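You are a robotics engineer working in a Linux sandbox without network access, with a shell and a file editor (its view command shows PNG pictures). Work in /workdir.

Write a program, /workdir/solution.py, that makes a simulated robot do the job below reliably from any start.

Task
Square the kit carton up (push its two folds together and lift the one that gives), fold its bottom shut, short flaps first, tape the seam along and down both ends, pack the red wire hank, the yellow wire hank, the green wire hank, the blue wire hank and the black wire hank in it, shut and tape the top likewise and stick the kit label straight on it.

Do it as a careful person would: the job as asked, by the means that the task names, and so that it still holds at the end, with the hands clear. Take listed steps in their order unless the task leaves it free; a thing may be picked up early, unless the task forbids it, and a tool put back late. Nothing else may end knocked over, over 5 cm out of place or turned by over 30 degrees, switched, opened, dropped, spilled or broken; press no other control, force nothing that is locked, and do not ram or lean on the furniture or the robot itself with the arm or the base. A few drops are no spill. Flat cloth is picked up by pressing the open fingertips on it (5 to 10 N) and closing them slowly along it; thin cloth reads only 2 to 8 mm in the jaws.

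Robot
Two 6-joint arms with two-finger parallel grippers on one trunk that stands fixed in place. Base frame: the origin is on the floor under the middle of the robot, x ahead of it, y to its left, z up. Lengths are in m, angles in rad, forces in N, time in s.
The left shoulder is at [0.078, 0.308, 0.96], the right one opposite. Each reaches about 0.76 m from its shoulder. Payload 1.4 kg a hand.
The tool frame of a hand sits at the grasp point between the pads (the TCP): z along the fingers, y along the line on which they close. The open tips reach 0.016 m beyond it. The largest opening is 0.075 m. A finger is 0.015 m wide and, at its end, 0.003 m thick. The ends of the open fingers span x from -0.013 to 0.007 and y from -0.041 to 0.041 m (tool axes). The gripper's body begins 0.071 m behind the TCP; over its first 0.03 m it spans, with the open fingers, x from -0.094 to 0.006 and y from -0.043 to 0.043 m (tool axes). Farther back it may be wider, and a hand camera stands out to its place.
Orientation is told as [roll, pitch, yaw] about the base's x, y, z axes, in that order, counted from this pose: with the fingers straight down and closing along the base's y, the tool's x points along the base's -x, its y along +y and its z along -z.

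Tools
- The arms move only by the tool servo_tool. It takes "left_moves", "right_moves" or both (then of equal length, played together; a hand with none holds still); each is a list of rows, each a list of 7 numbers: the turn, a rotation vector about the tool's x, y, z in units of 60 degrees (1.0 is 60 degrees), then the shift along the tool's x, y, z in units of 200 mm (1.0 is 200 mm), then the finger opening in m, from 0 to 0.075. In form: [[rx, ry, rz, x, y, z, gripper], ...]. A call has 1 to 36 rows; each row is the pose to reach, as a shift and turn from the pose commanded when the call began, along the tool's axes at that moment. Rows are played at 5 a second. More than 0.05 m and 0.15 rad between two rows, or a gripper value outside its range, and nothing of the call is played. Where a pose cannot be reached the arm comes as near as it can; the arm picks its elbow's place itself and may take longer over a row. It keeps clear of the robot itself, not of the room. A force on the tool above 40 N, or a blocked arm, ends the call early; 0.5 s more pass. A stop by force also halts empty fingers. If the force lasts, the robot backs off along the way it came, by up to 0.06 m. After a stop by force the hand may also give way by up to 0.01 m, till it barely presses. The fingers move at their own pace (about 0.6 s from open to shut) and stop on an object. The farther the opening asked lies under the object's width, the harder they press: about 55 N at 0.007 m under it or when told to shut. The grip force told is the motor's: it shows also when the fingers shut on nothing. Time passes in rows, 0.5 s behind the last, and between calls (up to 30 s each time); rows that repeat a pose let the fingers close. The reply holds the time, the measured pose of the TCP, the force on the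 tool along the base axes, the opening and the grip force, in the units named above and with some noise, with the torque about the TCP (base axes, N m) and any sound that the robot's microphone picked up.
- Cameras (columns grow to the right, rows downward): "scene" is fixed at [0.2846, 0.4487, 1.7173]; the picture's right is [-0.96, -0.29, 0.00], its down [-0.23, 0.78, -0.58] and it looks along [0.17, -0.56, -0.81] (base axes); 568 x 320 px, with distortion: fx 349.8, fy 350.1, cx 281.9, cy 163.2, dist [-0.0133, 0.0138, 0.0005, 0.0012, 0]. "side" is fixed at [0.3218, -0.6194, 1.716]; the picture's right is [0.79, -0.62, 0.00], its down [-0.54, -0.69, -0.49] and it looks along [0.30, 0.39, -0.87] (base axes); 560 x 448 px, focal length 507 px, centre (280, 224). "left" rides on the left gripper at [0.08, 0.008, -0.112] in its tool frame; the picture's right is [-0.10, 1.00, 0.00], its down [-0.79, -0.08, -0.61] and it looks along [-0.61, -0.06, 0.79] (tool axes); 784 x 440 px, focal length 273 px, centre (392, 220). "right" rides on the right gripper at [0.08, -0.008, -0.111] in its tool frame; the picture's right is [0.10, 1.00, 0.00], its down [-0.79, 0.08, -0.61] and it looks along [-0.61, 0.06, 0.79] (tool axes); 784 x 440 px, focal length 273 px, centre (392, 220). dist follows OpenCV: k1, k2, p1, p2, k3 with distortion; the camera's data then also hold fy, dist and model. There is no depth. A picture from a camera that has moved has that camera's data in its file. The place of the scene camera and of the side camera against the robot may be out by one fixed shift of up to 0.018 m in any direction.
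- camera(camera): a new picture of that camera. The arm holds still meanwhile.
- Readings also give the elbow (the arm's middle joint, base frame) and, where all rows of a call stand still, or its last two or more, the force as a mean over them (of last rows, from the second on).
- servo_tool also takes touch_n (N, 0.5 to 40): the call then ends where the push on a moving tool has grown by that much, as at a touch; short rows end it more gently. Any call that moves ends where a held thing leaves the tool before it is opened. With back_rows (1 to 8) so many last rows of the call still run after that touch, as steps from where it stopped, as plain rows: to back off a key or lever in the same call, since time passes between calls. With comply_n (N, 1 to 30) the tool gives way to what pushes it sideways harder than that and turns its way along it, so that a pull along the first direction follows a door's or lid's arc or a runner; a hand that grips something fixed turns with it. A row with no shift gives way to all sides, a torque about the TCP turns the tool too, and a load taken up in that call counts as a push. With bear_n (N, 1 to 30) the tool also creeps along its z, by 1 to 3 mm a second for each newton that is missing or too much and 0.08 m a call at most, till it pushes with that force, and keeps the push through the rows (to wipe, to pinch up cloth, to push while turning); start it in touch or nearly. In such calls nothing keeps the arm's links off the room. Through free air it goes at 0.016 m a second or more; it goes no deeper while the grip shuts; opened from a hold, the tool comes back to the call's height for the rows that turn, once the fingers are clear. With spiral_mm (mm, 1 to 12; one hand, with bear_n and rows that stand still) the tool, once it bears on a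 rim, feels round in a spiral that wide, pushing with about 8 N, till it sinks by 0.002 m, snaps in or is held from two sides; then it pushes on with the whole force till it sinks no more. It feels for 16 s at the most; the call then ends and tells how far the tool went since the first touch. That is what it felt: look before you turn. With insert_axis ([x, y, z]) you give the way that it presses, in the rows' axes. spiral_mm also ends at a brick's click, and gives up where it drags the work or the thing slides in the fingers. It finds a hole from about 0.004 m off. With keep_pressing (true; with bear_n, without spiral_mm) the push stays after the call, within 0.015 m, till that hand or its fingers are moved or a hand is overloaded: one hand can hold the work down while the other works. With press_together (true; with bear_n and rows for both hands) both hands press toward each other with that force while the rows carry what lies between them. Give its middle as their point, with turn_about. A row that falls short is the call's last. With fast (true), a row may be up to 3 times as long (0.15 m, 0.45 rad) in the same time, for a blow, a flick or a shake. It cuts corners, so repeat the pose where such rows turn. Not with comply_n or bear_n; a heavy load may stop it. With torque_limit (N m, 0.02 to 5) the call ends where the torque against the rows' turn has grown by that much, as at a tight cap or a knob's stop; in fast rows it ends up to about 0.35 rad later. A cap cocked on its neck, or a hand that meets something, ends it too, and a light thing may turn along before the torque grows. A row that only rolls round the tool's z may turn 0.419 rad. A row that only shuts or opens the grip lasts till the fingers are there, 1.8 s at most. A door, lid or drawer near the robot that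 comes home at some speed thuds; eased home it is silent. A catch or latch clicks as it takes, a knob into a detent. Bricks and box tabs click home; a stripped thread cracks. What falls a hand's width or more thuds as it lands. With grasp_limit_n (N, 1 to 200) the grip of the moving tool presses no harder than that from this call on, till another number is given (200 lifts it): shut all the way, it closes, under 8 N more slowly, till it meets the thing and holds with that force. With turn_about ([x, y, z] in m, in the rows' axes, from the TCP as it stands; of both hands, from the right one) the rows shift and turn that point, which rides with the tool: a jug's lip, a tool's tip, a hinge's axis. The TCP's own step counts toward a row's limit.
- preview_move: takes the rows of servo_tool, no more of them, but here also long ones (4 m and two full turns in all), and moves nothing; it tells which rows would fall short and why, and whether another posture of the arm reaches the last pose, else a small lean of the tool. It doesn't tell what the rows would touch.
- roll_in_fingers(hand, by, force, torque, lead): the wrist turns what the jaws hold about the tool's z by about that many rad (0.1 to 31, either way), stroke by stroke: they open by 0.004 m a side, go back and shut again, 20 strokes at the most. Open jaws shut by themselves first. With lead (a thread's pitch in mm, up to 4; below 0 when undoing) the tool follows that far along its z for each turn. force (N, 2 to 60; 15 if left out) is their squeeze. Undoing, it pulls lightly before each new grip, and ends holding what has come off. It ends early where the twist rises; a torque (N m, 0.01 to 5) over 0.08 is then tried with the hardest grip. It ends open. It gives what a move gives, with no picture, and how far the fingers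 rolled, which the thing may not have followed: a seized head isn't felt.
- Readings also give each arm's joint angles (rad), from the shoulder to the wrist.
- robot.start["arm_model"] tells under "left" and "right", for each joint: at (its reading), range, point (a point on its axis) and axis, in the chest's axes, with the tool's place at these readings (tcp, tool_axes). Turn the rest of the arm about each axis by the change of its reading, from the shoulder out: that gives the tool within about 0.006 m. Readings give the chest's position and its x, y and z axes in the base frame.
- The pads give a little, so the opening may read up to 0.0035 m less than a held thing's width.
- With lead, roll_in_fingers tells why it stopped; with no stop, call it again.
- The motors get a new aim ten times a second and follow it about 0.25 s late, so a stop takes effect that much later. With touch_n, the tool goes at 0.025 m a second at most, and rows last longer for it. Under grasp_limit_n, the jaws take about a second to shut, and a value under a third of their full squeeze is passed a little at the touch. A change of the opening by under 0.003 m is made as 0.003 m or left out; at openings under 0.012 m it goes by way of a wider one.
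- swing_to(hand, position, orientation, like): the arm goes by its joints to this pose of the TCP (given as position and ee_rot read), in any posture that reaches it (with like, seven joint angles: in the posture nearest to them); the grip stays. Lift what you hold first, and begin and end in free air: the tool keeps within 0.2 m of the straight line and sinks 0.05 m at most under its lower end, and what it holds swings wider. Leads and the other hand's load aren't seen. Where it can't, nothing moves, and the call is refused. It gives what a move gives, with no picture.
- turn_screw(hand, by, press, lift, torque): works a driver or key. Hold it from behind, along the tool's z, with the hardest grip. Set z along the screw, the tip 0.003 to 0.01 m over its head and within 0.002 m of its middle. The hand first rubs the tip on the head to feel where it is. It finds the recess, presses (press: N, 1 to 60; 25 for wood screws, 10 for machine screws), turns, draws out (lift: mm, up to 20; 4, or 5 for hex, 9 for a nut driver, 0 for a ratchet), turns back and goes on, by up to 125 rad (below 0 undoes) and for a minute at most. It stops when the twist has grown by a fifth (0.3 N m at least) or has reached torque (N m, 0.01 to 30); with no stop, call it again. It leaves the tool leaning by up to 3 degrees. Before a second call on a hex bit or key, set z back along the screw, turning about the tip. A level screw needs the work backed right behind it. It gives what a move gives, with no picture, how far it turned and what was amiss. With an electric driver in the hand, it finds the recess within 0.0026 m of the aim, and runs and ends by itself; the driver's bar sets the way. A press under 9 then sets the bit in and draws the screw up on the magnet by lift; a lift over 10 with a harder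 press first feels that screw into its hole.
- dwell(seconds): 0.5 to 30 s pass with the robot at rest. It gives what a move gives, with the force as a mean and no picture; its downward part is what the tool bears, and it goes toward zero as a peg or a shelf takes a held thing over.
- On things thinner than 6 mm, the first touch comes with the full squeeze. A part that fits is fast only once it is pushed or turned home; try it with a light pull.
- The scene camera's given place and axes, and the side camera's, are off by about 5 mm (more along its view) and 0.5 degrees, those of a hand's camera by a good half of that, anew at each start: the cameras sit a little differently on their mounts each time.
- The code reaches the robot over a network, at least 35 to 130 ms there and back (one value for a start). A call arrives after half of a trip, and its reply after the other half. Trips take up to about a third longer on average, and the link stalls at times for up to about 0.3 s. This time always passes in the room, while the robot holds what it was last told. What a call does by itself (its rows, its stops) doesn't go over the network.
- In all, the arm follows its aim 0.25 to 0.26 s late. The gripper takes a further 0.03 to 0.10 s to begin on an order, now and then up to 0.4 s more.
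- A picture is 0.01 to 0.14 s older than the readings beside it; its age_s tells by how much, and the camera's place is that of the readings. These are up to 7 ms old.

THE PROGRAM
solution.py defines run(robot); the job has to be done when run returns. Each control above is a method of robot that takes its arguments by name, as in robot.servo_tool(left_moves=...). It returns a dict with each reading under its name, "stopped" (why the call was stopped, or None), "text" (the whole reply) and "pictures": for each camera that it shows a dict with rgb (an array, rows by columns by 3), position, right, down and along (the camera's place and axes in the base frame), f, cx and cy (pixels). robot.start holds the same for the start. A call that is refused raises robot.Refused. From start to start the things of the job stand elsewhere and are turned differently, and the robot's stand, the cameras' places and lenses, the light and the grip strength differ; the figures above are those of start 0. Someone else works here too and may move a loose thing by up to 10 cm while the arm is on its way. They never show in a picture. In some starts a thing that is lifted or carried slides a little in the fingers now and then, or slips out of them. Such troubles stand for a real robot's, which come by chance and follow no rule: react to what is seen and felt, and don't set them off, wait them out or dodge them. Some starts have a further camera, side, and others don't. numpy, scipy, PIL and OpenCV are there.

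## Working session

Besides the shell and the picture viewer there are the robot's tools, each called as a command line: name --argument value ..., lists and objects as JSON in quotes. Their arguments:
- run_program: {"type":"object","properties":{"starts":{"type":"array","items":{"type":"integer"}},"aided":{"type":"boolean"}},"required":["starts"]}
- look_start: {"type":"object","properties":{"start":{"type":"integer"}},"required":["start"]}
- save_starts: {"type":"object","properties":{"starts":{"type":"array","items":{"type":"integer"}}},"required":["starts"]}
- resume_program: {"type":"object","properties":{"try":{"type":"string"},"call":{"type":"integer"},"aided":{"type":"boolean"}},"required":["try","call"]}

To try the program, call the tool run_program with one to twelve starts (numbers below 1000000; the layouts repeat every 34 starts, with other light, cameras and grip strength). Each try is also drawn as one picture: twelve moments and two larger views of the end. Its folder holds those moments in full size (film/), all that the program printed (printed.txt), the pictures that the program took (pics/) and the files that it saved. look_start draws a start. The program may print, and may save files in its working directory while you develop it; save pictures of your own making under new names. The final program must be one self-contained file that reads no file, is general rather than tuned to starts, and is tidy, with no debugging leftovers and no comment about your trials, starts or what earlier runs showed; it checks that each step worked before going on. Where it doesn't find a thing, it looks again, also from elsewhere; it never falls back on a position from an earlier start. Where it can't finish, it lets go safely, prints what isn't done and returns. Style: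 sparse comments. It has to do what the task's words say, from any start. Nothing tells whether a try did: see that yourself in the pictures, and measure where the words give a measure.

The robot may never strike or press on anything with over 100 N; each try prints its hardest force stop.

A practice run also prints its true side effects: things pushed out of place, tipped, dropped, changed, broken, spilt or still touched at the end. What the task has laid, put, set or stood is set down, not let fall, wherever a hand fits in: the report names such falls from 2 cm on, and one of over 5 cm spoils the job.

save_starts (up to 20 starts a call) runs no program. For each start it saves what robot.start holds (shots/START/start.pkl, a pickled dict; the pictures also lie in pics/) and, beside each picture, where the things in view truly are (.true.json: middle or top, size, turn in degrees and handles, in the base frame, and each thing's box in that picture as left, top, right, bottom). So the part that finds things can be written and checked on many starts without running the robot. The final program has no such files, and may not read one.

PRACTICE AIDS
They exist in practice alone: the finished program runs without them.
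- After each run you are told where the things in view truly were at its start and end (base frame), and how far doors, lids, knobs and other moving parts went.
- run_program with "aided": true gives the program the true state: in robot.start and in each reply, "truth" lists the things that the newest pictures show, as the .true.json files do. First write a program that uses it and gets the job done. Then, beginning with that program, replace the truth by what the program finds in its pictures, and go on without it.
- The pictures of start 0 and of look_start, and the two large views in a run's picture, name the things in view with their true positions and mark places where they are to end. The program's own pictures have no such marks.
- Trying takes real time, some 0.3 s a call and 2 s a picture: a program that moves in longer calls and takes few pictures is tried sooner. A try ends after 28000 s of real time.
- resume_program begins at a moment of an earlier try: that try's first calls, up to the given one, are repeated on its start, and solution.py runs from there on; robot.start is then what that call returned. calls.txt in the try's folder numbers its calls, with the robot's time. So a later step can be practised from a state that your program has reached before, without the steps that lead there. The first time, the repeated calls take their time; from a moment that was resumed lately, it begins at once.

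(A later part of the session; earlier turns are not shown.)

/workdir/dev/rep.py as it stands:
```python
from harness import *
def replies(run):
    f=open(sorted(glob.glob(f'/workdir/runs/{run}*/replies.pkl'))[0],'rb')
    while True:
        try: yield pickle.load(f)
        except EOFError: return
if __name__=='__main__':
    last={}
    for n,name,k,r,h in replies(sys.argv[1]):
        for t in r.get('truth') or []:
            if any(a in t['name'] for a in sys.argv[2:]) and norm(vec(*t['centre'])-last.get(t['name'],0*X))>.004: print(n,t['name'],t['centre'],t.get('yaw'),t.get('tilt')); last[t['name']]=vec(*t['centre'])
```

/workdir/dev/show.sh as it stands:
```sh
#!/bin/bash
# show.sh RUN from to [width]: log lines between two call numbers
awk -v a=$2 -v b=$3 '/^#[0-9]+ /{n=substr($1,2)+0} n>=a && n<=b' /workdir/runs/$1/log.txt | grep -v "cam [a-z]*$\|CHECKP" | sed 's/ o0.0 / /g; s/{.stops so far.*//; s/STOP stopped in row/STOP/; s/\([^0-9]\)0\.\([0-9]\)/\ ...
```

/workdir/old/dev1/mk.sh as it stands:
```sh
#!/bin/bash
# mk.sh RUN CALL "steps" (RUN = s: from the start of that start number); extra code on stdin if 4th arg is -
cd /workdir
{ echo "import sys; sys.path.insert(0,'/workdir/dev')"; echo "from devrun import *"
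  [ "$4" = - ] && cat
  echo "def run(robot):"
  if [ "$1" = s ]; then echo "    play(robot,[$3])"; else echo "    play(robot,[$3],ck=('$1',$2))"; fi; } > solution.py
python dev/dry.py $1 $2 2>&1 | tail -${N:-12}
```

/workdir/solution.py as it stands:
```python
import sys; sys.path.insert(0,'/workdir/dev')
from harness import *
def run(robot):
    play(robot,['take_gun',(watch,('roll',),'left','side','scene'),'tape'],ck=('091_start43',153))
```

```bash
cd /workdir/dev; ./show.sh 091_start66 629 700 170 | tail -22; python rep.py 091_start66 gun | sed -n '1p;$p'; python - <<'E'
from rep import *
for n,name,k,r,H in replies('091_start66'):
    if 618<n<627:
        print(n,[(t['centre'],t['yaw'],t['tilt']) for t in r.get('truth') or [] if 'gun' in t['name']],r.get('right_opening'),r.get('heard'))
E
grep -l "left the tool" ../runs/0[6-9]*/log.txt; grep -h "left the tool" ../runs/0[6-9]*/log.txt | cut -c1-60
```

```text
#635 take_gun:576  R[.487 -.73 .864] F[5 -7 1] o.075 e[-1 2 -9][1 1 0]
#636 take_gun:577  R[.486 -.728 .865] F[10 -13 -1] o.075 e[-2 4 -8][1 1 0]
#637 take_gun:577  R[.49 -.734 .878] F[-5 8 0] o.075 e[2 -1 4][-1 -1 0]
Gun  [ .585 -.719] [47] 43 [0   .06]
gun moved [-.003 -0    -.001]
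Traceback (most recent call last):
  File "/workdir/dev/harness.py", line 76, in play
    try: (name(job,*args) if callable(name) else getattr(job,name)(*args))
                                                 ~~~~~~~~~~~~~~~~~^^^^^^^
  File "/workdir/src/job.py", line 694, in seal
    self.take_gun()
    ~~~~~~~~~~~~~^^
  File "/workdir/src/job.py", line 586, in take_gun
    rig.go(R, *self.gun_pose(eyes.gun, .06))
    ~~~~~~^^^^^^^^^^^^^^^^^^^^^^^^^^^^^^^^^^^
  File "/workdir/src/motion.py", line 161, in go
    return self.move({hand: [(p, R, g, push)]}, **options)
           ~~~~~~~~~^^^^^^^^^^^^^^^^^^^^^^^^^^^^^^^^^^^^^^
  File "/workdir/src/motion.py", line 128, in move
    raise Failed(f'the {h.side} hand cannot reach {poses[h][worst][0].round(3)} {v[worst][0].round(2)}')
kin.Failed: the right hand cannot reach [ .54  -.806  .826] [-.93  1.44  .22  1.15 -.71 -1.76]

207 red tape gun [0.524, -0.651, 0.769] 24.0 0
622 red tape gun [0.566, -0.747, 0.769] 46.0 0
619 [([0.547, -0.667, 0.769], 19.0, 0)] 0.0748 None
620 [([0.546, -0.663, 0.769], 17.0, 0)] 0.0218 None
621 [([0.546, -0.663, 0.769], 17.0, 0)] None None
622 [([0.566, -0.747, 0.769], 46.0, 0)] 0.0 None
623 [] 0.0 None
624 [] 0.0 None
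625 [] None None
626 [([0.566, -0.747, 0.769], 46.0, 0)] 0.0 None
../runs/090_start60/log.txt
../runs/091_start66/log.txt
#217 t316.5 put_gun_back:585  R[0.424 -0.679 0.805] F[1. -0.
#622 t916.9 take_gun:593  R[0.513 -0.707 0.95 ] F[-3. 4. -2.
```

```bash
cd /workdir/dev; ./show.sh 091_start17 484 524 190 | grep -v "^Carton\|^Label"; ./show.sh 091_start56 199 208 150;  python rep.py 091_start56 gun | awk '$0~/0.769\]/' | tail -8; grep "^Gun" ../runs/091_start56/log.txt
```

```text
#484 fly:95  L[.553 .151 1.032] F[-14 4 -7] e[1 5 -4][1 0 0] R[.321 -.227 1.059] F[-1 3 -3] e[0 1 1][0 0 0]
grip 27.0
left (1, -15) 15.0
#493 fly:95  R[.306 -.209 1.061] F[1 -2 -6] e[0 -1 0][0 0 0]
#494 fly:95  L[.636 .083 .942] F[2 0 4] o.026 e[0 0 -5][0 0 0]
#495 take_label:856  L[.633 .083 .87 ] F[-2 1 4] o.026 e[-2 0 -7][1 1 0]
#496 take_label:857  L[.635 .084 .875] F[4 0 -5] o.026 e[0 1 -1][0 0 0]
label moved [-.002  .007 -.027]
#501 take_label:866  L[.634 .09 .823] F[-6 2 6] o.026 e[0 -1 -4][0 0 0]
#502 take_label:867  L[.633 .09 .823] F[6 -3 -8] o.026 e[-1 -1 -4][0 1 -1]
#503 take_label:867  L[.634 .092 .827] F[6 -3 -7] o.026 e[0 1 0][0 0 0]
#504 take_label:868  L[.657 .074 .816] F[-7 4 5] o.026 e[0 1 -3][0 0 0]
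#505 take_label:869  L[.66 .074 .82 ] F[-7 4 6] o.0001 e[2 0 1][0 0 0]
#506 take_label:870  L[.658 .075 .928] F[8 -5 -5] o.0001 e[0 1 -1][0 0 0]
#507 lay_label:877  L[.466 -.097 .944] F[1 -0 -5] o.0001 e[28 1 -12][-1 0 -4] REACH(row 9: the arm would meet the other arm; short by .035 m and .052 rad)'}
#508 lay_label:877 swing_to L[.465 -.097 .943] F[0 0 -0] o.0001 e[0 0 -1][0 0 0]
#513 lay_label:879  L[.463 -.098 .943] F[2 -1 -4] o.0001 e[25 -2 28][-2 0 -4] REACH(row 1: the arm would meet the other arm; short by .023 m and .035 rad)'}
#514 lay_label:879 swing_to L[.464 -.098 .943] F[1 -0 0] o.0001 e[0 0 -1][0 0 0]
#515 lay_label:881  L[.453 -.098 .922] F[0 0 4] o.0001 e[32 1 59][0 -4 -2] REACH(row 5: the arm would meet the other arm; short by .006 m and .0 rad)'}
#516 lay_label:881 swing_to L[.453 -.097 .922] F[-0 -0 -0] o.0001 e[1 1 1][0 0 0]
#517 lay_label:882  L[.452 -.097 .92 ] F[1 1 2] o.0161 e[16 0 59][4 -39 -2] REACH(row 1: the arm would meet the other arm; short by .005 m and .0 rad)'}
#518 lay_label:882 swing_to L[.453 -.096 .921] F[1 1 1] o.0161 e[1 1 1][0 0 0]
#519 lay_label:884  L[.453 -.097 .921] F[-1 2 -2] o.0161 e[20 3 -79][0 0 0] REACH(row 1: the arm would meet the other arm; short by .027 m and .035 rad)'}
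#520 lay_label:884 swing_to L[.453 -.096 .921] F[-0 0 -0] o.0161 e[0 0 0][0 0 0]
#521 fly:95  L[.453 -.095 .921] F[-1 3 -4] o.0161 e[89 -131 -104][39 -36 -29] R[.306 -.207 1.066] F[2 -0 -2] e[-25 29 41][0 -1 8] REACH(row 1: the arm would meet the other arm; short by .027
#522 fly:95 swing_to L[.453 -.095 .92 ] F[-2 3 -1] o.0161 e[0 1 -1][0 0 0]
#523 fly:95 swing_to R[.306 -.208 1.066] F[0 0 -0] e[0 0 0][0 0 0]
#199 let_go_of_lid:554  L[.398 .062 1.039] F[-2 -0 -6] e[1 1 0][0 0 0]  | RBF=94
heard True 0
#200 put_gun_back:608  R[.492 -.555 .881] F[0 -1 -1] e[-1 -4 -5][0 0 0]
#201 put_gun_back:610  R[.491 -.555 .783] F[0 -0 -0] e[-3 -3 -3][0 0 0]
#202 put_gun_back:611  R[.494 -.553 .785] F[0 -1 -10] e[0 -2 -1][0 0 0]
#203 put_gun_back:612  R[.495 -.554 .766] F[-1 -2 2] e[1 -2 2][-1 -1 0]
#204 put_gun_back:615  R[.494 -.553 .766] F[0 -1 1] e[1 -2 0][-1 0 0]
#205 put_gun_back:616  R[.494 -.553 .766] F[-0 -0 1] o.0598 e[0 -1 0][-1 0 0]
#206 put_gun_back:617  R[.496 -.553 .89 ] F[-0 0 -3] o.0598 e[2 -2 4][-1 0 0]
#207 fly:95  L[.346 .035 1.124] F[0 1 -5] e[0 0 -1][0 0 0] R[.285 -.163 1.003] F[7 3 3] o.0748 e[-1 1 -1][0 0 0]
62 red tape gun [0.552, -0.525, 0.769] 32.0 0
177 red tape gun [0.553, -0.515, 0.769] 19.0 0
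234 red tape gun [0.558, -0.507, 0.769] 7.0 0
291 red tape gun [0.567, -0.503, 0.769] -7.0 0
318 red tape gun [0.568, -0.508, 0.769] -8.0 1
Gun  [ 0.574 -0.497] [32.] 184 [0.   0.03]
Gun  [ 0.574 -0.497] [19.] 48 [0.19 0.13]
Gun  [ 0.576 -0.497] [18.] 45 [0.11 0.15]
Gun  [ 0.586 -0.497] [6.] 46 [0.18 0.15]
Gun  [ 0.584 -0.497] [6.] 47 [0.11 0.15]
Gun  [ 0.593 -0.498] [-7.] 44 [0.22 0.16]
Gun  [ 0.592 -0.499] [-7.] 45 [0.11 0.16]
```

```bash
cd /workdir; ls; ls dev src; wc -l src/*.py; cat dev/mk.sh
```

```text
dev
old
out
pics
runs
shots
solution.py
src
src_085
src_086
src_090
src_091
start0
dev:
__pycache__
crop.py
dd.sh
dry.py
ed.py
geo.py
gunerr.py
harness.py
lay.py
lg.sh
mk.sh
off.py
ortho.py
rep.py
sheet.py
show.sh
sum.py
t15.py
t16.py
t17.py
t18.py
t19.py
t20.py
t21.py
t22.py
t23.py
t24.py
t25.py
t26.py
t27.py
t28.py
t29.py
t30.py
t31.py
t32.py
t33.py
t34.py
t35.py
t36.py
t40.py
t41.py
t42.py
t43.py
t44.py
t45.py
t46.py
t47.py
t48.py
t50.py
t51.py
t52.py
t53.py
t54.py
t55.py
t56.py
t57.py
t58.py
t59.py
t60.py
t61.py
t62.py
vis.py
world.py

src:
__pycache__
job.py
kin.py
motion.py
see.py
  982 src/job.py
  163 src/kin.py
  193 src/motion.py
  605 src/see.py
 1943 total
#!/bin/bash
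# mk.sh RUN CALL "steps" [-]  (RUN = s: from the start); extra code on stdin if the last arg is -
cd /workdir
{ echo "import sys; sys.path.insert(0,'/workdir/dev')"; echo "from harness import *"
  [ "${@: -1}" = - ] && cat
  echo "def run(robot):"
  if [ "$1" = s ]; then echo "    play(robot,[$2])"; else echo "    play(robot,[$3],ck=('$1',$2))"; fi; } > solution.py
python -c "import solution" && python -m pyflakes src/job.py 2>/dev/null | grep -v "import \*\|may be undefined"; true
```

```bash
cd /workdir; sed -n 1,420p src/job.py
```

```text
from contextlib import suppress
from itertools import product
from see import *

TIP = vec(-0.003, 0, 0.016)
SAFE, THINNEST = 0.96, 0.012
ROLLER, GRIP = vec(0.105, -0.062, 0.028), vec(-0.095, -0.026, 0.026)
SLOTS = (-0.027, 0.038, 0.035), (-0.027, -0.038, 0.035), (0.03, 0.038, 0.035), (0.03, -0.038, 0.035), (0, 0.02, 0.052)
SURVEY = {'left': [(-0.5, 0.5, 1.1, 1.3, 0.1, -0.7), (0, 0.4, 1.6, 1.3, 0.7, 0.3), (-0.8, -0.2, 2.1, 0.5, -0.3, 0.8),
                   (-0.3, 0.6, 1.2, 1.2, 0.4, 1.5), (-0.8, 0.1, 1.8, 1.2, -0.4, 1.7)],
          'right': [(0.3, 0.6, 1.2, 1.3, -0.1, 0.2), (0.4, 0.1, 1.9, 1.1, 0.2, 1), (-0.4, -0.1, 2, 1.4, -0.8, 1.9),
                    (0.2, 0.5, 1.6, 1.2, -0.9, -0.1), (0.5, 0, 1.9, 0.4, 0.4, -1.1)]}


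def tip(p, R, g=None, push=None, finger=0):
    """Waypoint with the fingertips' middle at p, or the tip of the finger on that side of the tool's y."""
    return p - R @ (TIP + finger * (g or 0) / 2 * Y), R, g, push


def tip_of(hand, finger=0):
    return hand.pos + hand.rot @ (TIP + finger * hand.opening / 2 * Y)


def hand_points(g):
    """Points on the fingers, the gripper's body and the camera, in tool axes."""
    fingers = [(x, side * (g / 2 + 0.003 + 0.028 * k), 0.016 - 0.08 * k) for k in np.linspace(0, 1, 7) for side in (-1, 1)
               for x in np.linspace(0.006, -0.012 - 0.07 * k, 3)]
    body = [(x, y, z) for x in (-0.094, -0.044, 0.006) for y in (-0.043, 0, 0.043) for z in (-0.071, -0.1, -0.19)]
    camera = [(x, y, z) for x, z in ((0.035, -0.115), (0.065, -0.113), (0.097, -0.099), (0.112, -0.118)) for y in (-0.025, 0.025)]
    return np.array(fingers + body + camera)


def room(p, R, g, blocks):
    """How far the hand keeps from these blocks."""
    return clearance(p + hand_points(g) @ R.T, blocks).min()


def facing(toward, lean):
    """The hand leaning that way, its fingers closing across it."""
    return tool_axes(leaning(toward, lean), x=-toward)


def on_handle(lean=40):
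    """The hand's axes in those of the tape gun."""
    return tool_axes(leaning(X, lean), y=Y)


def flat_at(middle, angle):
    return Carton('lying', middle, angle, walls=2, give=(0.5, 0.1, 0.1))


def at_folds(flat, g):
    """The left fingertips behind the low fold and the right ones, open by g, behind the raised one."""
    c, u, v = flat.origin, *flat.axes.T[:2]
    stop = tool_axes(leaning(u, 23) + 0.2 * v, y=-u) @ turn(Z, -0.1)
    ram = tool_axes(leaning(-u, 25) + 0.2 * v, y=-u) @ turn(Z, 0.1)
    return (c - 0.186 * u, stop, 0), (c + (0.186 + g / 2) * u + 0.003 * Z, ram, g)


def sheet(half, angle=0.0, count=11):
    """Points all over a level rectangle."""
    steps = np.linspace(-1, 1, count)
    return np.array([(a * half[0], b * half[1], 0) for a in steps for b in steps]) @ turn(Z, -angle)


def short_of(value, wanted):
    return np.maximum(wanted - value, 0)


def range_from(hand, p):
    return np.linalg.norm((p - hand.arm.base)[..., :2], axis=-1)


def seam_at(hand, p, upright):
    """The seam's direction along which that hand can work the gun at p."""
    return turn(Z, -rad(15 if upright else 24)) @ hand.arm.outward(p)


class Job:
    def __init__(self, rig):
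        self.rig, self.eyes = rig, Eyes(rig)
        self.left, self.right = self.hands = rig.hands
        self.opening_place = self.bench = self.berth = self.spot = None
        self.gun_rest = self.gun_hand = self.to_roller = self.hold = None
        self.gun_fell, self.trim = False, 0

    def home(self, hand):
        return vec(0.3, 0.3 * hand.sign, 1.0), DOWN, None

    def gaze(self, hand, p, distance=0.27):
        """Waypoint from which the hand's camera has p in plain view."""
        for lean in (35, 25, 15, 5, -5, -15):
            R = facing(hand.arm.outward(p), lean)
            if room(p - distance * R[:, 2], R, 0, TRUNK) > 0.025:
                break
        return p - distance * R[:, 2], R, 0

    def fly(self, goals, height=SAFE):
        """Rise to that height, then go to the goals."""
        self.rig.travel({h: [(at_height(h.p, max(h.p[2], height)), None, None), goal] for h, goal in goals.items()})

    def over(self, hand, p, R, g, height):
        self.fly({hand: (at_height(p, height), R, g)}, height)

    def overlook(self, p, distance):
        self.fly({h: self.gaze(h, at_height(p, TABLE + 0.08) + 0.07 * h.sign * Y, distance) for h in self.hands})

    def locate(self, *shapes, turns=(0,)):
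        """Fit the carton in the first of these shapes. If that fails, seek it from farther off and return False."""
        shapes = shapes or [self.eyes.carton]
        if self.eyes.see_carton(shapes[0], turns):
            return True
        for p, distance in ((shapes[0].origin, 0.3), (self.bench, 0.34)):
            self.overlook(p, distance)
            if self.eyes.find_carton(shapes):
                return False
        raise Failed('the carton is not to be seen as it should be')

    def confirm(self, goals, height=SAFE, tol=0.02):
        """Go to the goals and look: True if the carton is where it was thought to be."""
        before = self.eyes.carton
        self.fly(goals, height)
        at_once = self.locate()
        if before.gap(self.eyes.carton) > tol:
            return False
        if not at_once:
            self.fly(goals, height)
        return True

    def survey(self):
        rig, eyes = self.rig, self.eyes
        shots = [(name, picture, 0) for name, picture in rig.robot.start['pictures'].items()]
        for aside in (0, 0.15, -0.15):
            for k in range(5):
                rig.travel({h: [(*h.arm.tcp(SURVEY[h.side][k] + aside * np.eye(6)[0]), 0)] for h in self.hands}, hold=2)
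                shots += [eyes.shoot(side) for side in SIDES]
            rig.travel({h: [self.home(h)] for h in self.hands})
            if eyes.survey(shots + [eyes.shoot(name) for name in eyes.fixed]):
                return
            shots = []
        raise Failed('carton, tape gun and label are not all to be seen')

    def best_place(self, wish, outline, limits=lambda p: 0):
        """The place p near wish where outline(p) keeps clear of gun, feeder and leaflet, and the limits are least passed."""
        places = GRID[::2, ::2][near(wish, 0.18)[::2, ::2]] + TABLE * Z
        free = clearance(np.array([outline(p) for p in places]), self.eyes.fixtures()).min(1)
        lacks = short_of(free, 0.015) + limits(places)
        return places[np.argmin(np.linalg.norm((places - wish)[:, :2], axis=1) + 8 * lacks)]

    def plan(self):
        """Choose where to open the carton, to stand it up (bench), to fill it (berth) and to tape it (spot)."""
        front, L, R = max(self.eyes.front, 0.23), self.left, self.right
        hands = np.vstack([p + (hand_points(g) - TIP) @ rot.T for p, rot, g in at_folds(flat_at(0 * X, -np.pi / 2), 0.011)]) - TABLE * Z
        flat = np.vstack([sheet((0.115, 0.17)), hands[hands[:, 2] < 0.1], sheet((0.115, 0.03)) + 0.22 * Y + 0.06 * Z])
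        self.opening_place = self.best_place(vec(0.45, -0.23, 0), lambda p: p + flat,
                                             lambda p: short_of(p[:, 0], front + 0.09) + short_of(p[:, 1], -0.28))
        box = np.array([r * az(a * np.pi / 16) for a in range(32) for r in (0.05, 0.125)])
        self.bench = self.best_place(vec(0.4, -0.13, 0), lambda p: p + box, lambda p: short_of(p[:, 0], front + 0.1))
        self.berth = self.best_place(vec(0.41, -0.1, 0), lambda p: p + box,
                                     lambda p: short_of(p[:, 0], front + 0.1) + short_of(0.55, range_from(L, p)) / 4)
        taped = np.vstack([sheet((0.11, 0.08)), sheet((0.04, 0.03)) + 0.135 * X])
        self.spot = self.best_place(vec(0.46, -0.14, 0), lambda p: p + taped @ turn(Z, -heading(seam_at(R, p, True))), lambda p: (
            short_of(p[:, 0], front + 0.1) + short_of(p[:, 0], 0.45) / 3 + short_of(-0.07, p[:, 1]) + 0.8 * np.abs(range_from(R, p) - 0.442)))
        print('plan', self.opening_place, self.bench, self.berth, self.spot)

    def work_area(self):
        flat = self.eyes.carton
        turning = wrap(-np.pi / 2 - flat.state[2])
        swept = [block(flat.origin + k * (self.opening_place - flat.origin), SAFE, az(flat.state[2] + k * turning), (0.175, 0.12))
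                 for k in np.linspace(0, 1, 6)]
        return swept + [block(self.opening_place + 0.02 * Y, SAFE, X, (0.125, 0.19))] + [
            block(p, SAFE, radius=0.125) for p in (self.bench, self.berth, self.spot)]

    def hank_grip(self, hand, p, blocks):
        """The hand's pose across a hank at p that keeps clearest of the blocks; None if out of reach."""
        options = []
        for lean, angle in product((-24, -12, 0, 12, 24, 36, 44), rad(np.arange(-105, 106, 15))):
            toward = turn(Z, angle) @ hand.arm.outward(p)
            at, R = tip(at_height(p, TABLE + 0.005 + 0.00013 * abs(lean)) + 0.0001 * lean * toward, facing(toward, lean))[:2]
            if min(hand.arm.ik(at + up * Z, R)[1] for up in (0, 0.08)) > 0.04:
                free = min(room(at, R, OPEN, blocks), 2 * room(at, R, OPEN, TRUNK) - 0.02, 0.025)
                options.append((free - 0.003 * abs(angle) - 0.0002 * abs(lean) - 0.003 * (lean < 0), at, R))
        return max(options, key=lambda o: o[0])[1:] if options else None

    def find_hank(self, colour, hand):
        """Look for it from where the hand is; then from elsewhere, which gives False."""
        eyes = self.eyes
        if eyes.see_hank(colour, [hand.side]):
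            return True
        for left, right in (((0.45, 0.25), (0.5, -0.1)), ((0.6, 0.1), (0.6, -0.25)), ((0.35, 0.05), (0.4, -0.35))):
            if eyes.see_hank(colour, eyes.fix):
                return False
            self.fly({h: self.gaze(h, at_height(p, TABLE), 0.32) for h, p in zip(self.hands, (left, right))})
        if eyes.see_hank(colour, eyes.fix):
            return False
        raise Failed(f'the {colour} hank is not to be seen')

    def draw_in(self, hand, colour, height):
        """Drag a hank that lies too far off for a grip nearer under a fingertip."""
        p, out = at_height(self.eyes.hanks[colour], TABLE + 0.024), hand.arm.outward(self.eyes.hanks[colour])
        R = tool_axes(leaning(out, 54), x=hand.sign * cross(Z, out))
        self.over(hand, *tip(p - 0.06 * out, R, 0)[:3], height)
        self.land({hand: (p + 0.01 * out, R, 0)})
        self.rig.move({hand: [tip(p - back * out - 0.006 * Z, R, 0, -2 * Z) for back in (-0.006, 0.08)]}, step=0.01)
        self.rig.go(hand, hand.p + 0.06 * Z)
        self.fly({hand: self.gaze(hand, p - 0.05 * out, 0.22)}, height)
        self.find_hank(colour, hand)

    def take_hank(self, colour, height):
        """Grip it, with the left hand if that reaches it; gives the hand."""
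        rig, eyes, (L, R) = self.rig, self.eyes, self.hands
        end = []
        for _ in range(10):
            seen = eyes.hanks[colour]
            hand, other = (L, R) if range_from(L, seen) < max(0.62, range_from(R, seen)) else (R, L)
            if other.p[2] < height or norm((other.p - seen) * LEVEL) < 0.3 and other.p[1] * other.sign < 0.17:
                self.fly({other: self.home(other)}, height)
            grip = self.hank_grip(hand, seen, eyes.blocks(colour) + end)
            if not grip:
                self.draw_in(hand, colour, height)
                continue
            p, rot = grip
            self.over(hand, p, rot, OPEN, height)
            rig.go(hand, p + 0.07 * Z)
            rig.settle(hand)
            if not self.find_hank(colour, hand) or norm(eyes.hanks[colour] - seen) > 0.02:
                continue
            print('hank moved', eyes.hanks[colour] - seen)
            p = p + (eyes.hanks[colour] - seen) * LEVEL
            if not end:
                end = eyes.views[hand.side].wire_end(colour, eyes.hanks[colour])
                print('end', end, room(p, rot, OPEN, end))
                if room(p, rot, OPEN, end) < 0.016:
                    continue
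            rig.go(hand, p + 0.03 * Z, step=0.02)
            rig.settle(hand)
            rig.go(hand, p, step=0.012)
            rig.go(hand, g=0, hold=3)
            if hand.opening > THINNEST:
                rig.go(hand, p + 0.04 * Z)
                if hand.opening > THINNEST:
                    return hand
                rig.go(hand, p + 0.01 * Z)
            rig.go(hand, g=OPEN, hold=2)
            rig.go(hand, p + 0.07 * Z)
            self.find_hank(colour, hand)
            end = []
        raise Failed(f'the {colour} hank cannot be gripped')

    def parking_place(self, hand, colour, area):
        eyes, L = self.eyes, self.left
        places = GRID[::2, ::2].reshape(-1, 3) + HANK_Z * Z
        x, y = places.T[:2]
        lacks = (short_of(clearance(places, area), 0.04) + short_of(x, max(eyes.front + 0.04, 0.29)) + short_of(eyes.side - 0.04, y)
                 + short_of(0.6, range_from(hand, places)) + short_of(0.6, range_from(L, places)) + short_of(range_from(L, places), 0.25))
        crowding = short_of(clearance(places, eyes.blocks(colour)), 0.065)
        return places[np.argmin(30 * lacks + 10 * crowding + np.linalg.norm(places - eyes.hanks[colour], axis=1) + 2 * short_of(0.45, range_from(L, places)))]

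    def park(self, hand, colour, area, height):
        """Set the held hank down outside the area, near the left hand. True if it lies there."""
        rig, eyes = self.rig, self.eyes
        place = self.parking_place(hand, colour, area)
        p, R = self.hank_grip(hand, place, eyes.blocks(colour))
        if hand is self.right:
            self.fly({self.left: self.home(self.left)}, height)
        self.over(hand, p, R, None, height)
        rig.go(hand, p + 0.03 * Z)
        rig.settle(hand)
        rig.go(hand, p + 0.002 * Z, step=0.012)
        rig.go(hand, g=OPEN, hold=2)
        rig.go(hand, p + 0.07 * Z)
        eyes.hanks[colour] = place
        self.find_hank(colour, hand)
        print('parked', colour, place, eyes.hanks[colour])
        return norm(eyes.hanks[colour] - place) < 0.03

    def clear_hanks(self):
        """Lay the hanks that are in the carton's way, or far off, where the left hand has them near."""
        hanks, area = self.eyes.hanks, self.work_area()
        for colour in set(COLOURS) - set(hanks):
            self.find_hank(colour, self.left)
        for colour in sorted(COLOURS, key=lambda c: -hanks[c][1]):
            for _ in range(4):
                if clearance(hanks[colour], area) > 0.03 and range_from(self.left, hanks[colour]) < 0.62:
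                    break
                if self.park(self.take_hank(colour, 0.87), colour, area, 0.87):
                    break

    def flat_in_place(self):
        flat = self.eyes.carton
        return abs(wrap(flat.state[2] + np.pi / 2)) < rad(8) and norm(self.opening_place - flat.origin) < 0.02

    def slide_flat(self):
        """Slide the flat carton, under one or two fingertips, toward where both hands can squeeze it."""
        rig, eyes, L, R = self.rig, self.eyes, self.left, self.right
        start, angle = eyes.carton.origin, eyes.carton.state[2]
        turning = wrap(-np.pi / 2 - angle)
        hands = self.hands if range_from(L, start + 0.085 * Y) < 0.65 else [R]
        share = rad(50) / max(abs(turning), rad(50)) if len(hands) > 1 else 0
        turning *= share
        swept = {k: sheet((0.17, 0.115), angle + k * turning) for k in (0.4, 0.7, 1)}
        end = self.opening_place if share == 1 else self.best_place(
            self.opening_place, lambda p: np.vstack([start + k * (p - start) + points for k, points in swept.items()]))

        def touch(hand, k, up=0.0):
            p = start + k * (end - start) + (0.008 + up) * Z + 0.09 * (len(hands) - 1) * hand.sign * az(np.pi / 2 + (k - 0.5) * turning)
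            return p, facing(turn(Z, -hand.sign * skew[hand]) @ hand.arm.outward(p), 40), 0
        skew = {h: 0 for h in hands}
        for h in hands:
            while skew[h] < 1.2 and min(room(*tip(*touch(h, k))[:3], TRUNK) for k in (0, 0.6, 1.2)) < 0.025:
                skew[h] += 0.2
        if not self.confirm({h: tip(*touch(h, 0, 0.1)) for h in hands}, 0.9):
            return
        self.land({h: touch(h, 0) for h in hands})
        beyond = {h: 0.1 + 0.011 / max(norm(touch(h, 1)[0] - touch(h, 0)[0]), 0.01) for h in hands}
        rig.move({h: [tip(*touch(h, k), -8 * Z) for k in np.linspace(0, 1 + beyond[h], 7)] for h in hands}, step=0.012, hold=2)
        rig.move({h: [(h.p + 0.03 * Z, None, None)] for h in hands}, step=0.015)
        rig.travel({h: [self.gaze(h, end + 0.06 * h.sign * Y)] for h in hands})
        self.locate(flat_at(end, angle + turning), turns=rad([0, -25, 25]))

    def land(self, goals):
        """Lower the fingertips till they bear on what lies at about these points."""
        self.rig.move({h: [tip(p + 0.02 * Z, R, g)] for h, (p, R, g) in goals.items()})
        depth = {h: 0.002 for h in goals}
        while depth:
            self.rig.move({h: [tip(goals[h][0] - d * Z, *goals[h][1:])] for h, d in depth.items()}, step=0.004)
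            depth = {h: d + 0.005 for h, d in depth.items() if h.pos[2] - h.p[2] < 0.006 and d < 0.014}

    def square_up(self):
        gaps = [0.011, 0.014, 0.011, 0.008, 0.016, 0.005]
        for _ in range(25):
            if not self.flat_in_place():
                self.slide_flat()
            elif self.confirm(dict(zip(self.hands, [tip(p + 0.1 * Z, R, g) for p, R, g in at_folds(self.eyes.carton, gaps[0])])), 0.85, 0.007):
                if self.squeeze_open(gaps.pop(0)):
                    return
                self.locate()
                if not gaps:
                    break
        raise Failed('the carton does not open')

    def squeeze_open(self, g):
        """Push the folds together and lift the raised one. The rear finger on the table sets the height of the other."""
        rig, L, R, (u, v) = self.rig, self.left, self.right, self.eyes.carton.axes.T[:2]
        (a, stop, _), (b, ram, _) = at_folds(self.eyes.carton, g)
        steep = turn(v, rad(20)) @ stop
        self.land({L: (a, steep, 0), R: (b, ram, g)})
        fold, r0 = tip_of(L), R.pos

        def span():
            return (tip_of(R, 1) - tip_of(L)) @ u
        for _ in range(8):
            before = span()
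            fold = fold + u * ((tip_of(L) - fold) @ u + np.clip(before - 0.335, 0.006, 0.02))
            rig.move({L: [tip(fold, steep, 0, 4 * u - 3 * Z)], R: [(r0, ram, g, -4 * Z)]}, step=0.008)
            if before - span() < 0.003 and span() < 0.348:
                break
        l0, r0, corner = tip(at_height(tip_of(L), fold[2]), stop)[0], at_height(R.pos, r0[2]), tip_of(R, 1)

        def anchor(force):
            return l0, stop, 0, min(force, 18) * u - 6 * Z

        def lift(angle, force):
            return r0 + WIDE * (np.cos(rad(angle)) * u + np.sin(rad(angle)) * Z - u), ram, g, -force * u
        rig.move({L: [anchor(2), anchor(8)], R: [(r0, ram, g, -4 * Z), (r0, ram, g, -8 * u - 4 * Z)]}, swing=0.06)
        flat = span()
        for force, angle in ((15, 0), (20, 2), (21, 6), (20, 10), (14, 18), (8, 27)):
            rig.move({L: [anchor(force)], R: [lift(angle, force)]})
            print('span', flat, span())
            if span() < flat - 0.016 and angle < 3:
                break
        if angle > 20 and span() < flat - 0.011:
            rig.move({L: [anchor(2)] * 7, R: [lift(40, 4)] + [lift(a, 1) for a in (55, 70, 85, 70, 55, 42)]})
            self.break_creases(u, corner - WIDE * u, l0 + stop @ TIP, stop)
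            return True
        rig.move({L: [anchor(5), anchor(0)], R: [lift(min(angle, 5), 5), lift(0, 0)]}, step=0.015)
        rig.move({L: [(l0 - 0.008 * u + 0.01 * Z, stop, 0), (l0 - 0.015 * u + 0.1 * Z, stop, 0)],
                  R: [(r0 + 0.012 * u + 0.004 * Z, ram, g), (r0 + 0.025 * u + 0.1 * Z, ram, g)]}, step=0.015)
        return False

    def break_creases(self, u, hinge, fold, stop):
        """Lay the tube over the other way, so that it springs back to square."""
        rig, L, R = self.rig, self.left, self.right
        v = cross(Z, u)

        def cap(angle, back=0.044, up=0.0, lean=30, push=None):
            corner = at_height(hinge, TABLE + 2 * BOARD) + WIDE * (np.cos(rad(angle)) * u + np.sin(rad(angle)) * Z)
            return tip(corner - back * u + up * Z, tool_axes(leaning(-u, lean) + 0.2 * v, y=-u), 0.05, push, 1)
        stop = turn(v, -rad(14)) @ stop
        rig.move({L: [tip(fold, stop, 0, -5 * Z)], R: [(R.p + 0.03 * u, None, None), cap(40, -0.01, 0.04), cap(40, 0.006, 0.035)]})
        rig.settle(R)
        rig.move({R: [cap(28, 0.02)]}, step=0.02)
        rig.move({R: [cap(32, 0.055), cap(42, 0.058), cap(55, 0.056), cap(70, 0.052), cap(85, 0.046, push=-2 * u),
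                      cap(97, push=-2 * u - 5 * Z), cap(99, push=-13 * Z)]}, step=0.02)
        rig.move({L: [tip(fold - back * u + up * Z, stop) for back, up in ((0.02, 0.015), (0.1, 0.16), (0.2, 0.2))]})
        rig.move({R: [cap(a, lean=lean, push=-f * Z) for a, lean, f in ((110, 25, 9), (120, 15, 6), (130, 3, 3), (138, 3, 3))]}, step=0.02)
        rig.call('dwell', seconds=8)
        rig.move({R: [cap(a, lean=3, push=-3 * Z) for a in (130, 115, 100, 93)] + [cap(90, up=0.05, lean=3)]}, step=0.02)
        self.eyes.carton = Carton('lying', hinge - LONG / 2 * u, heading(u), give=(15, 3, 3))

    def stand_up(self):
        """Take the lying tube by its upper near flap and set it down on its other end."""
        rig, R = self.rig, self.right
        rig.move({R: [(R.p + 0.05 * Z, None, None)]})
        self.locate()
        for _ in range(5):
            tube = self.eyes.carton
            if tube.rest == 'inverted':
                return
            u = tube.along(-Y)
            v = cross(Z, u)

            def pitch(angle):
                return turn(u, -rad(angle)) @ tool_axes(v, x=u)
            back = -0.05 * pitch(30)[:, 2]
            for aside in (0.02, 0, -0.02, -0.04, -0.06):
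                grip = tube.origin + aside * u + WIDE / 2 * np.cos(tube.state[3]) * tube.axes[:, 0] - 0.1 * v + 0.158 * Z
                if min(room(grip + back + up * Z, pitch(angle), 0.05, TRUNK) for up, angle in ((0, 30), (0.08, 60))) > 0.012:
                    break
            if not self.confirm({R: (grip + back + 0.08 * Z, pitch(60), 0.05)}):
```

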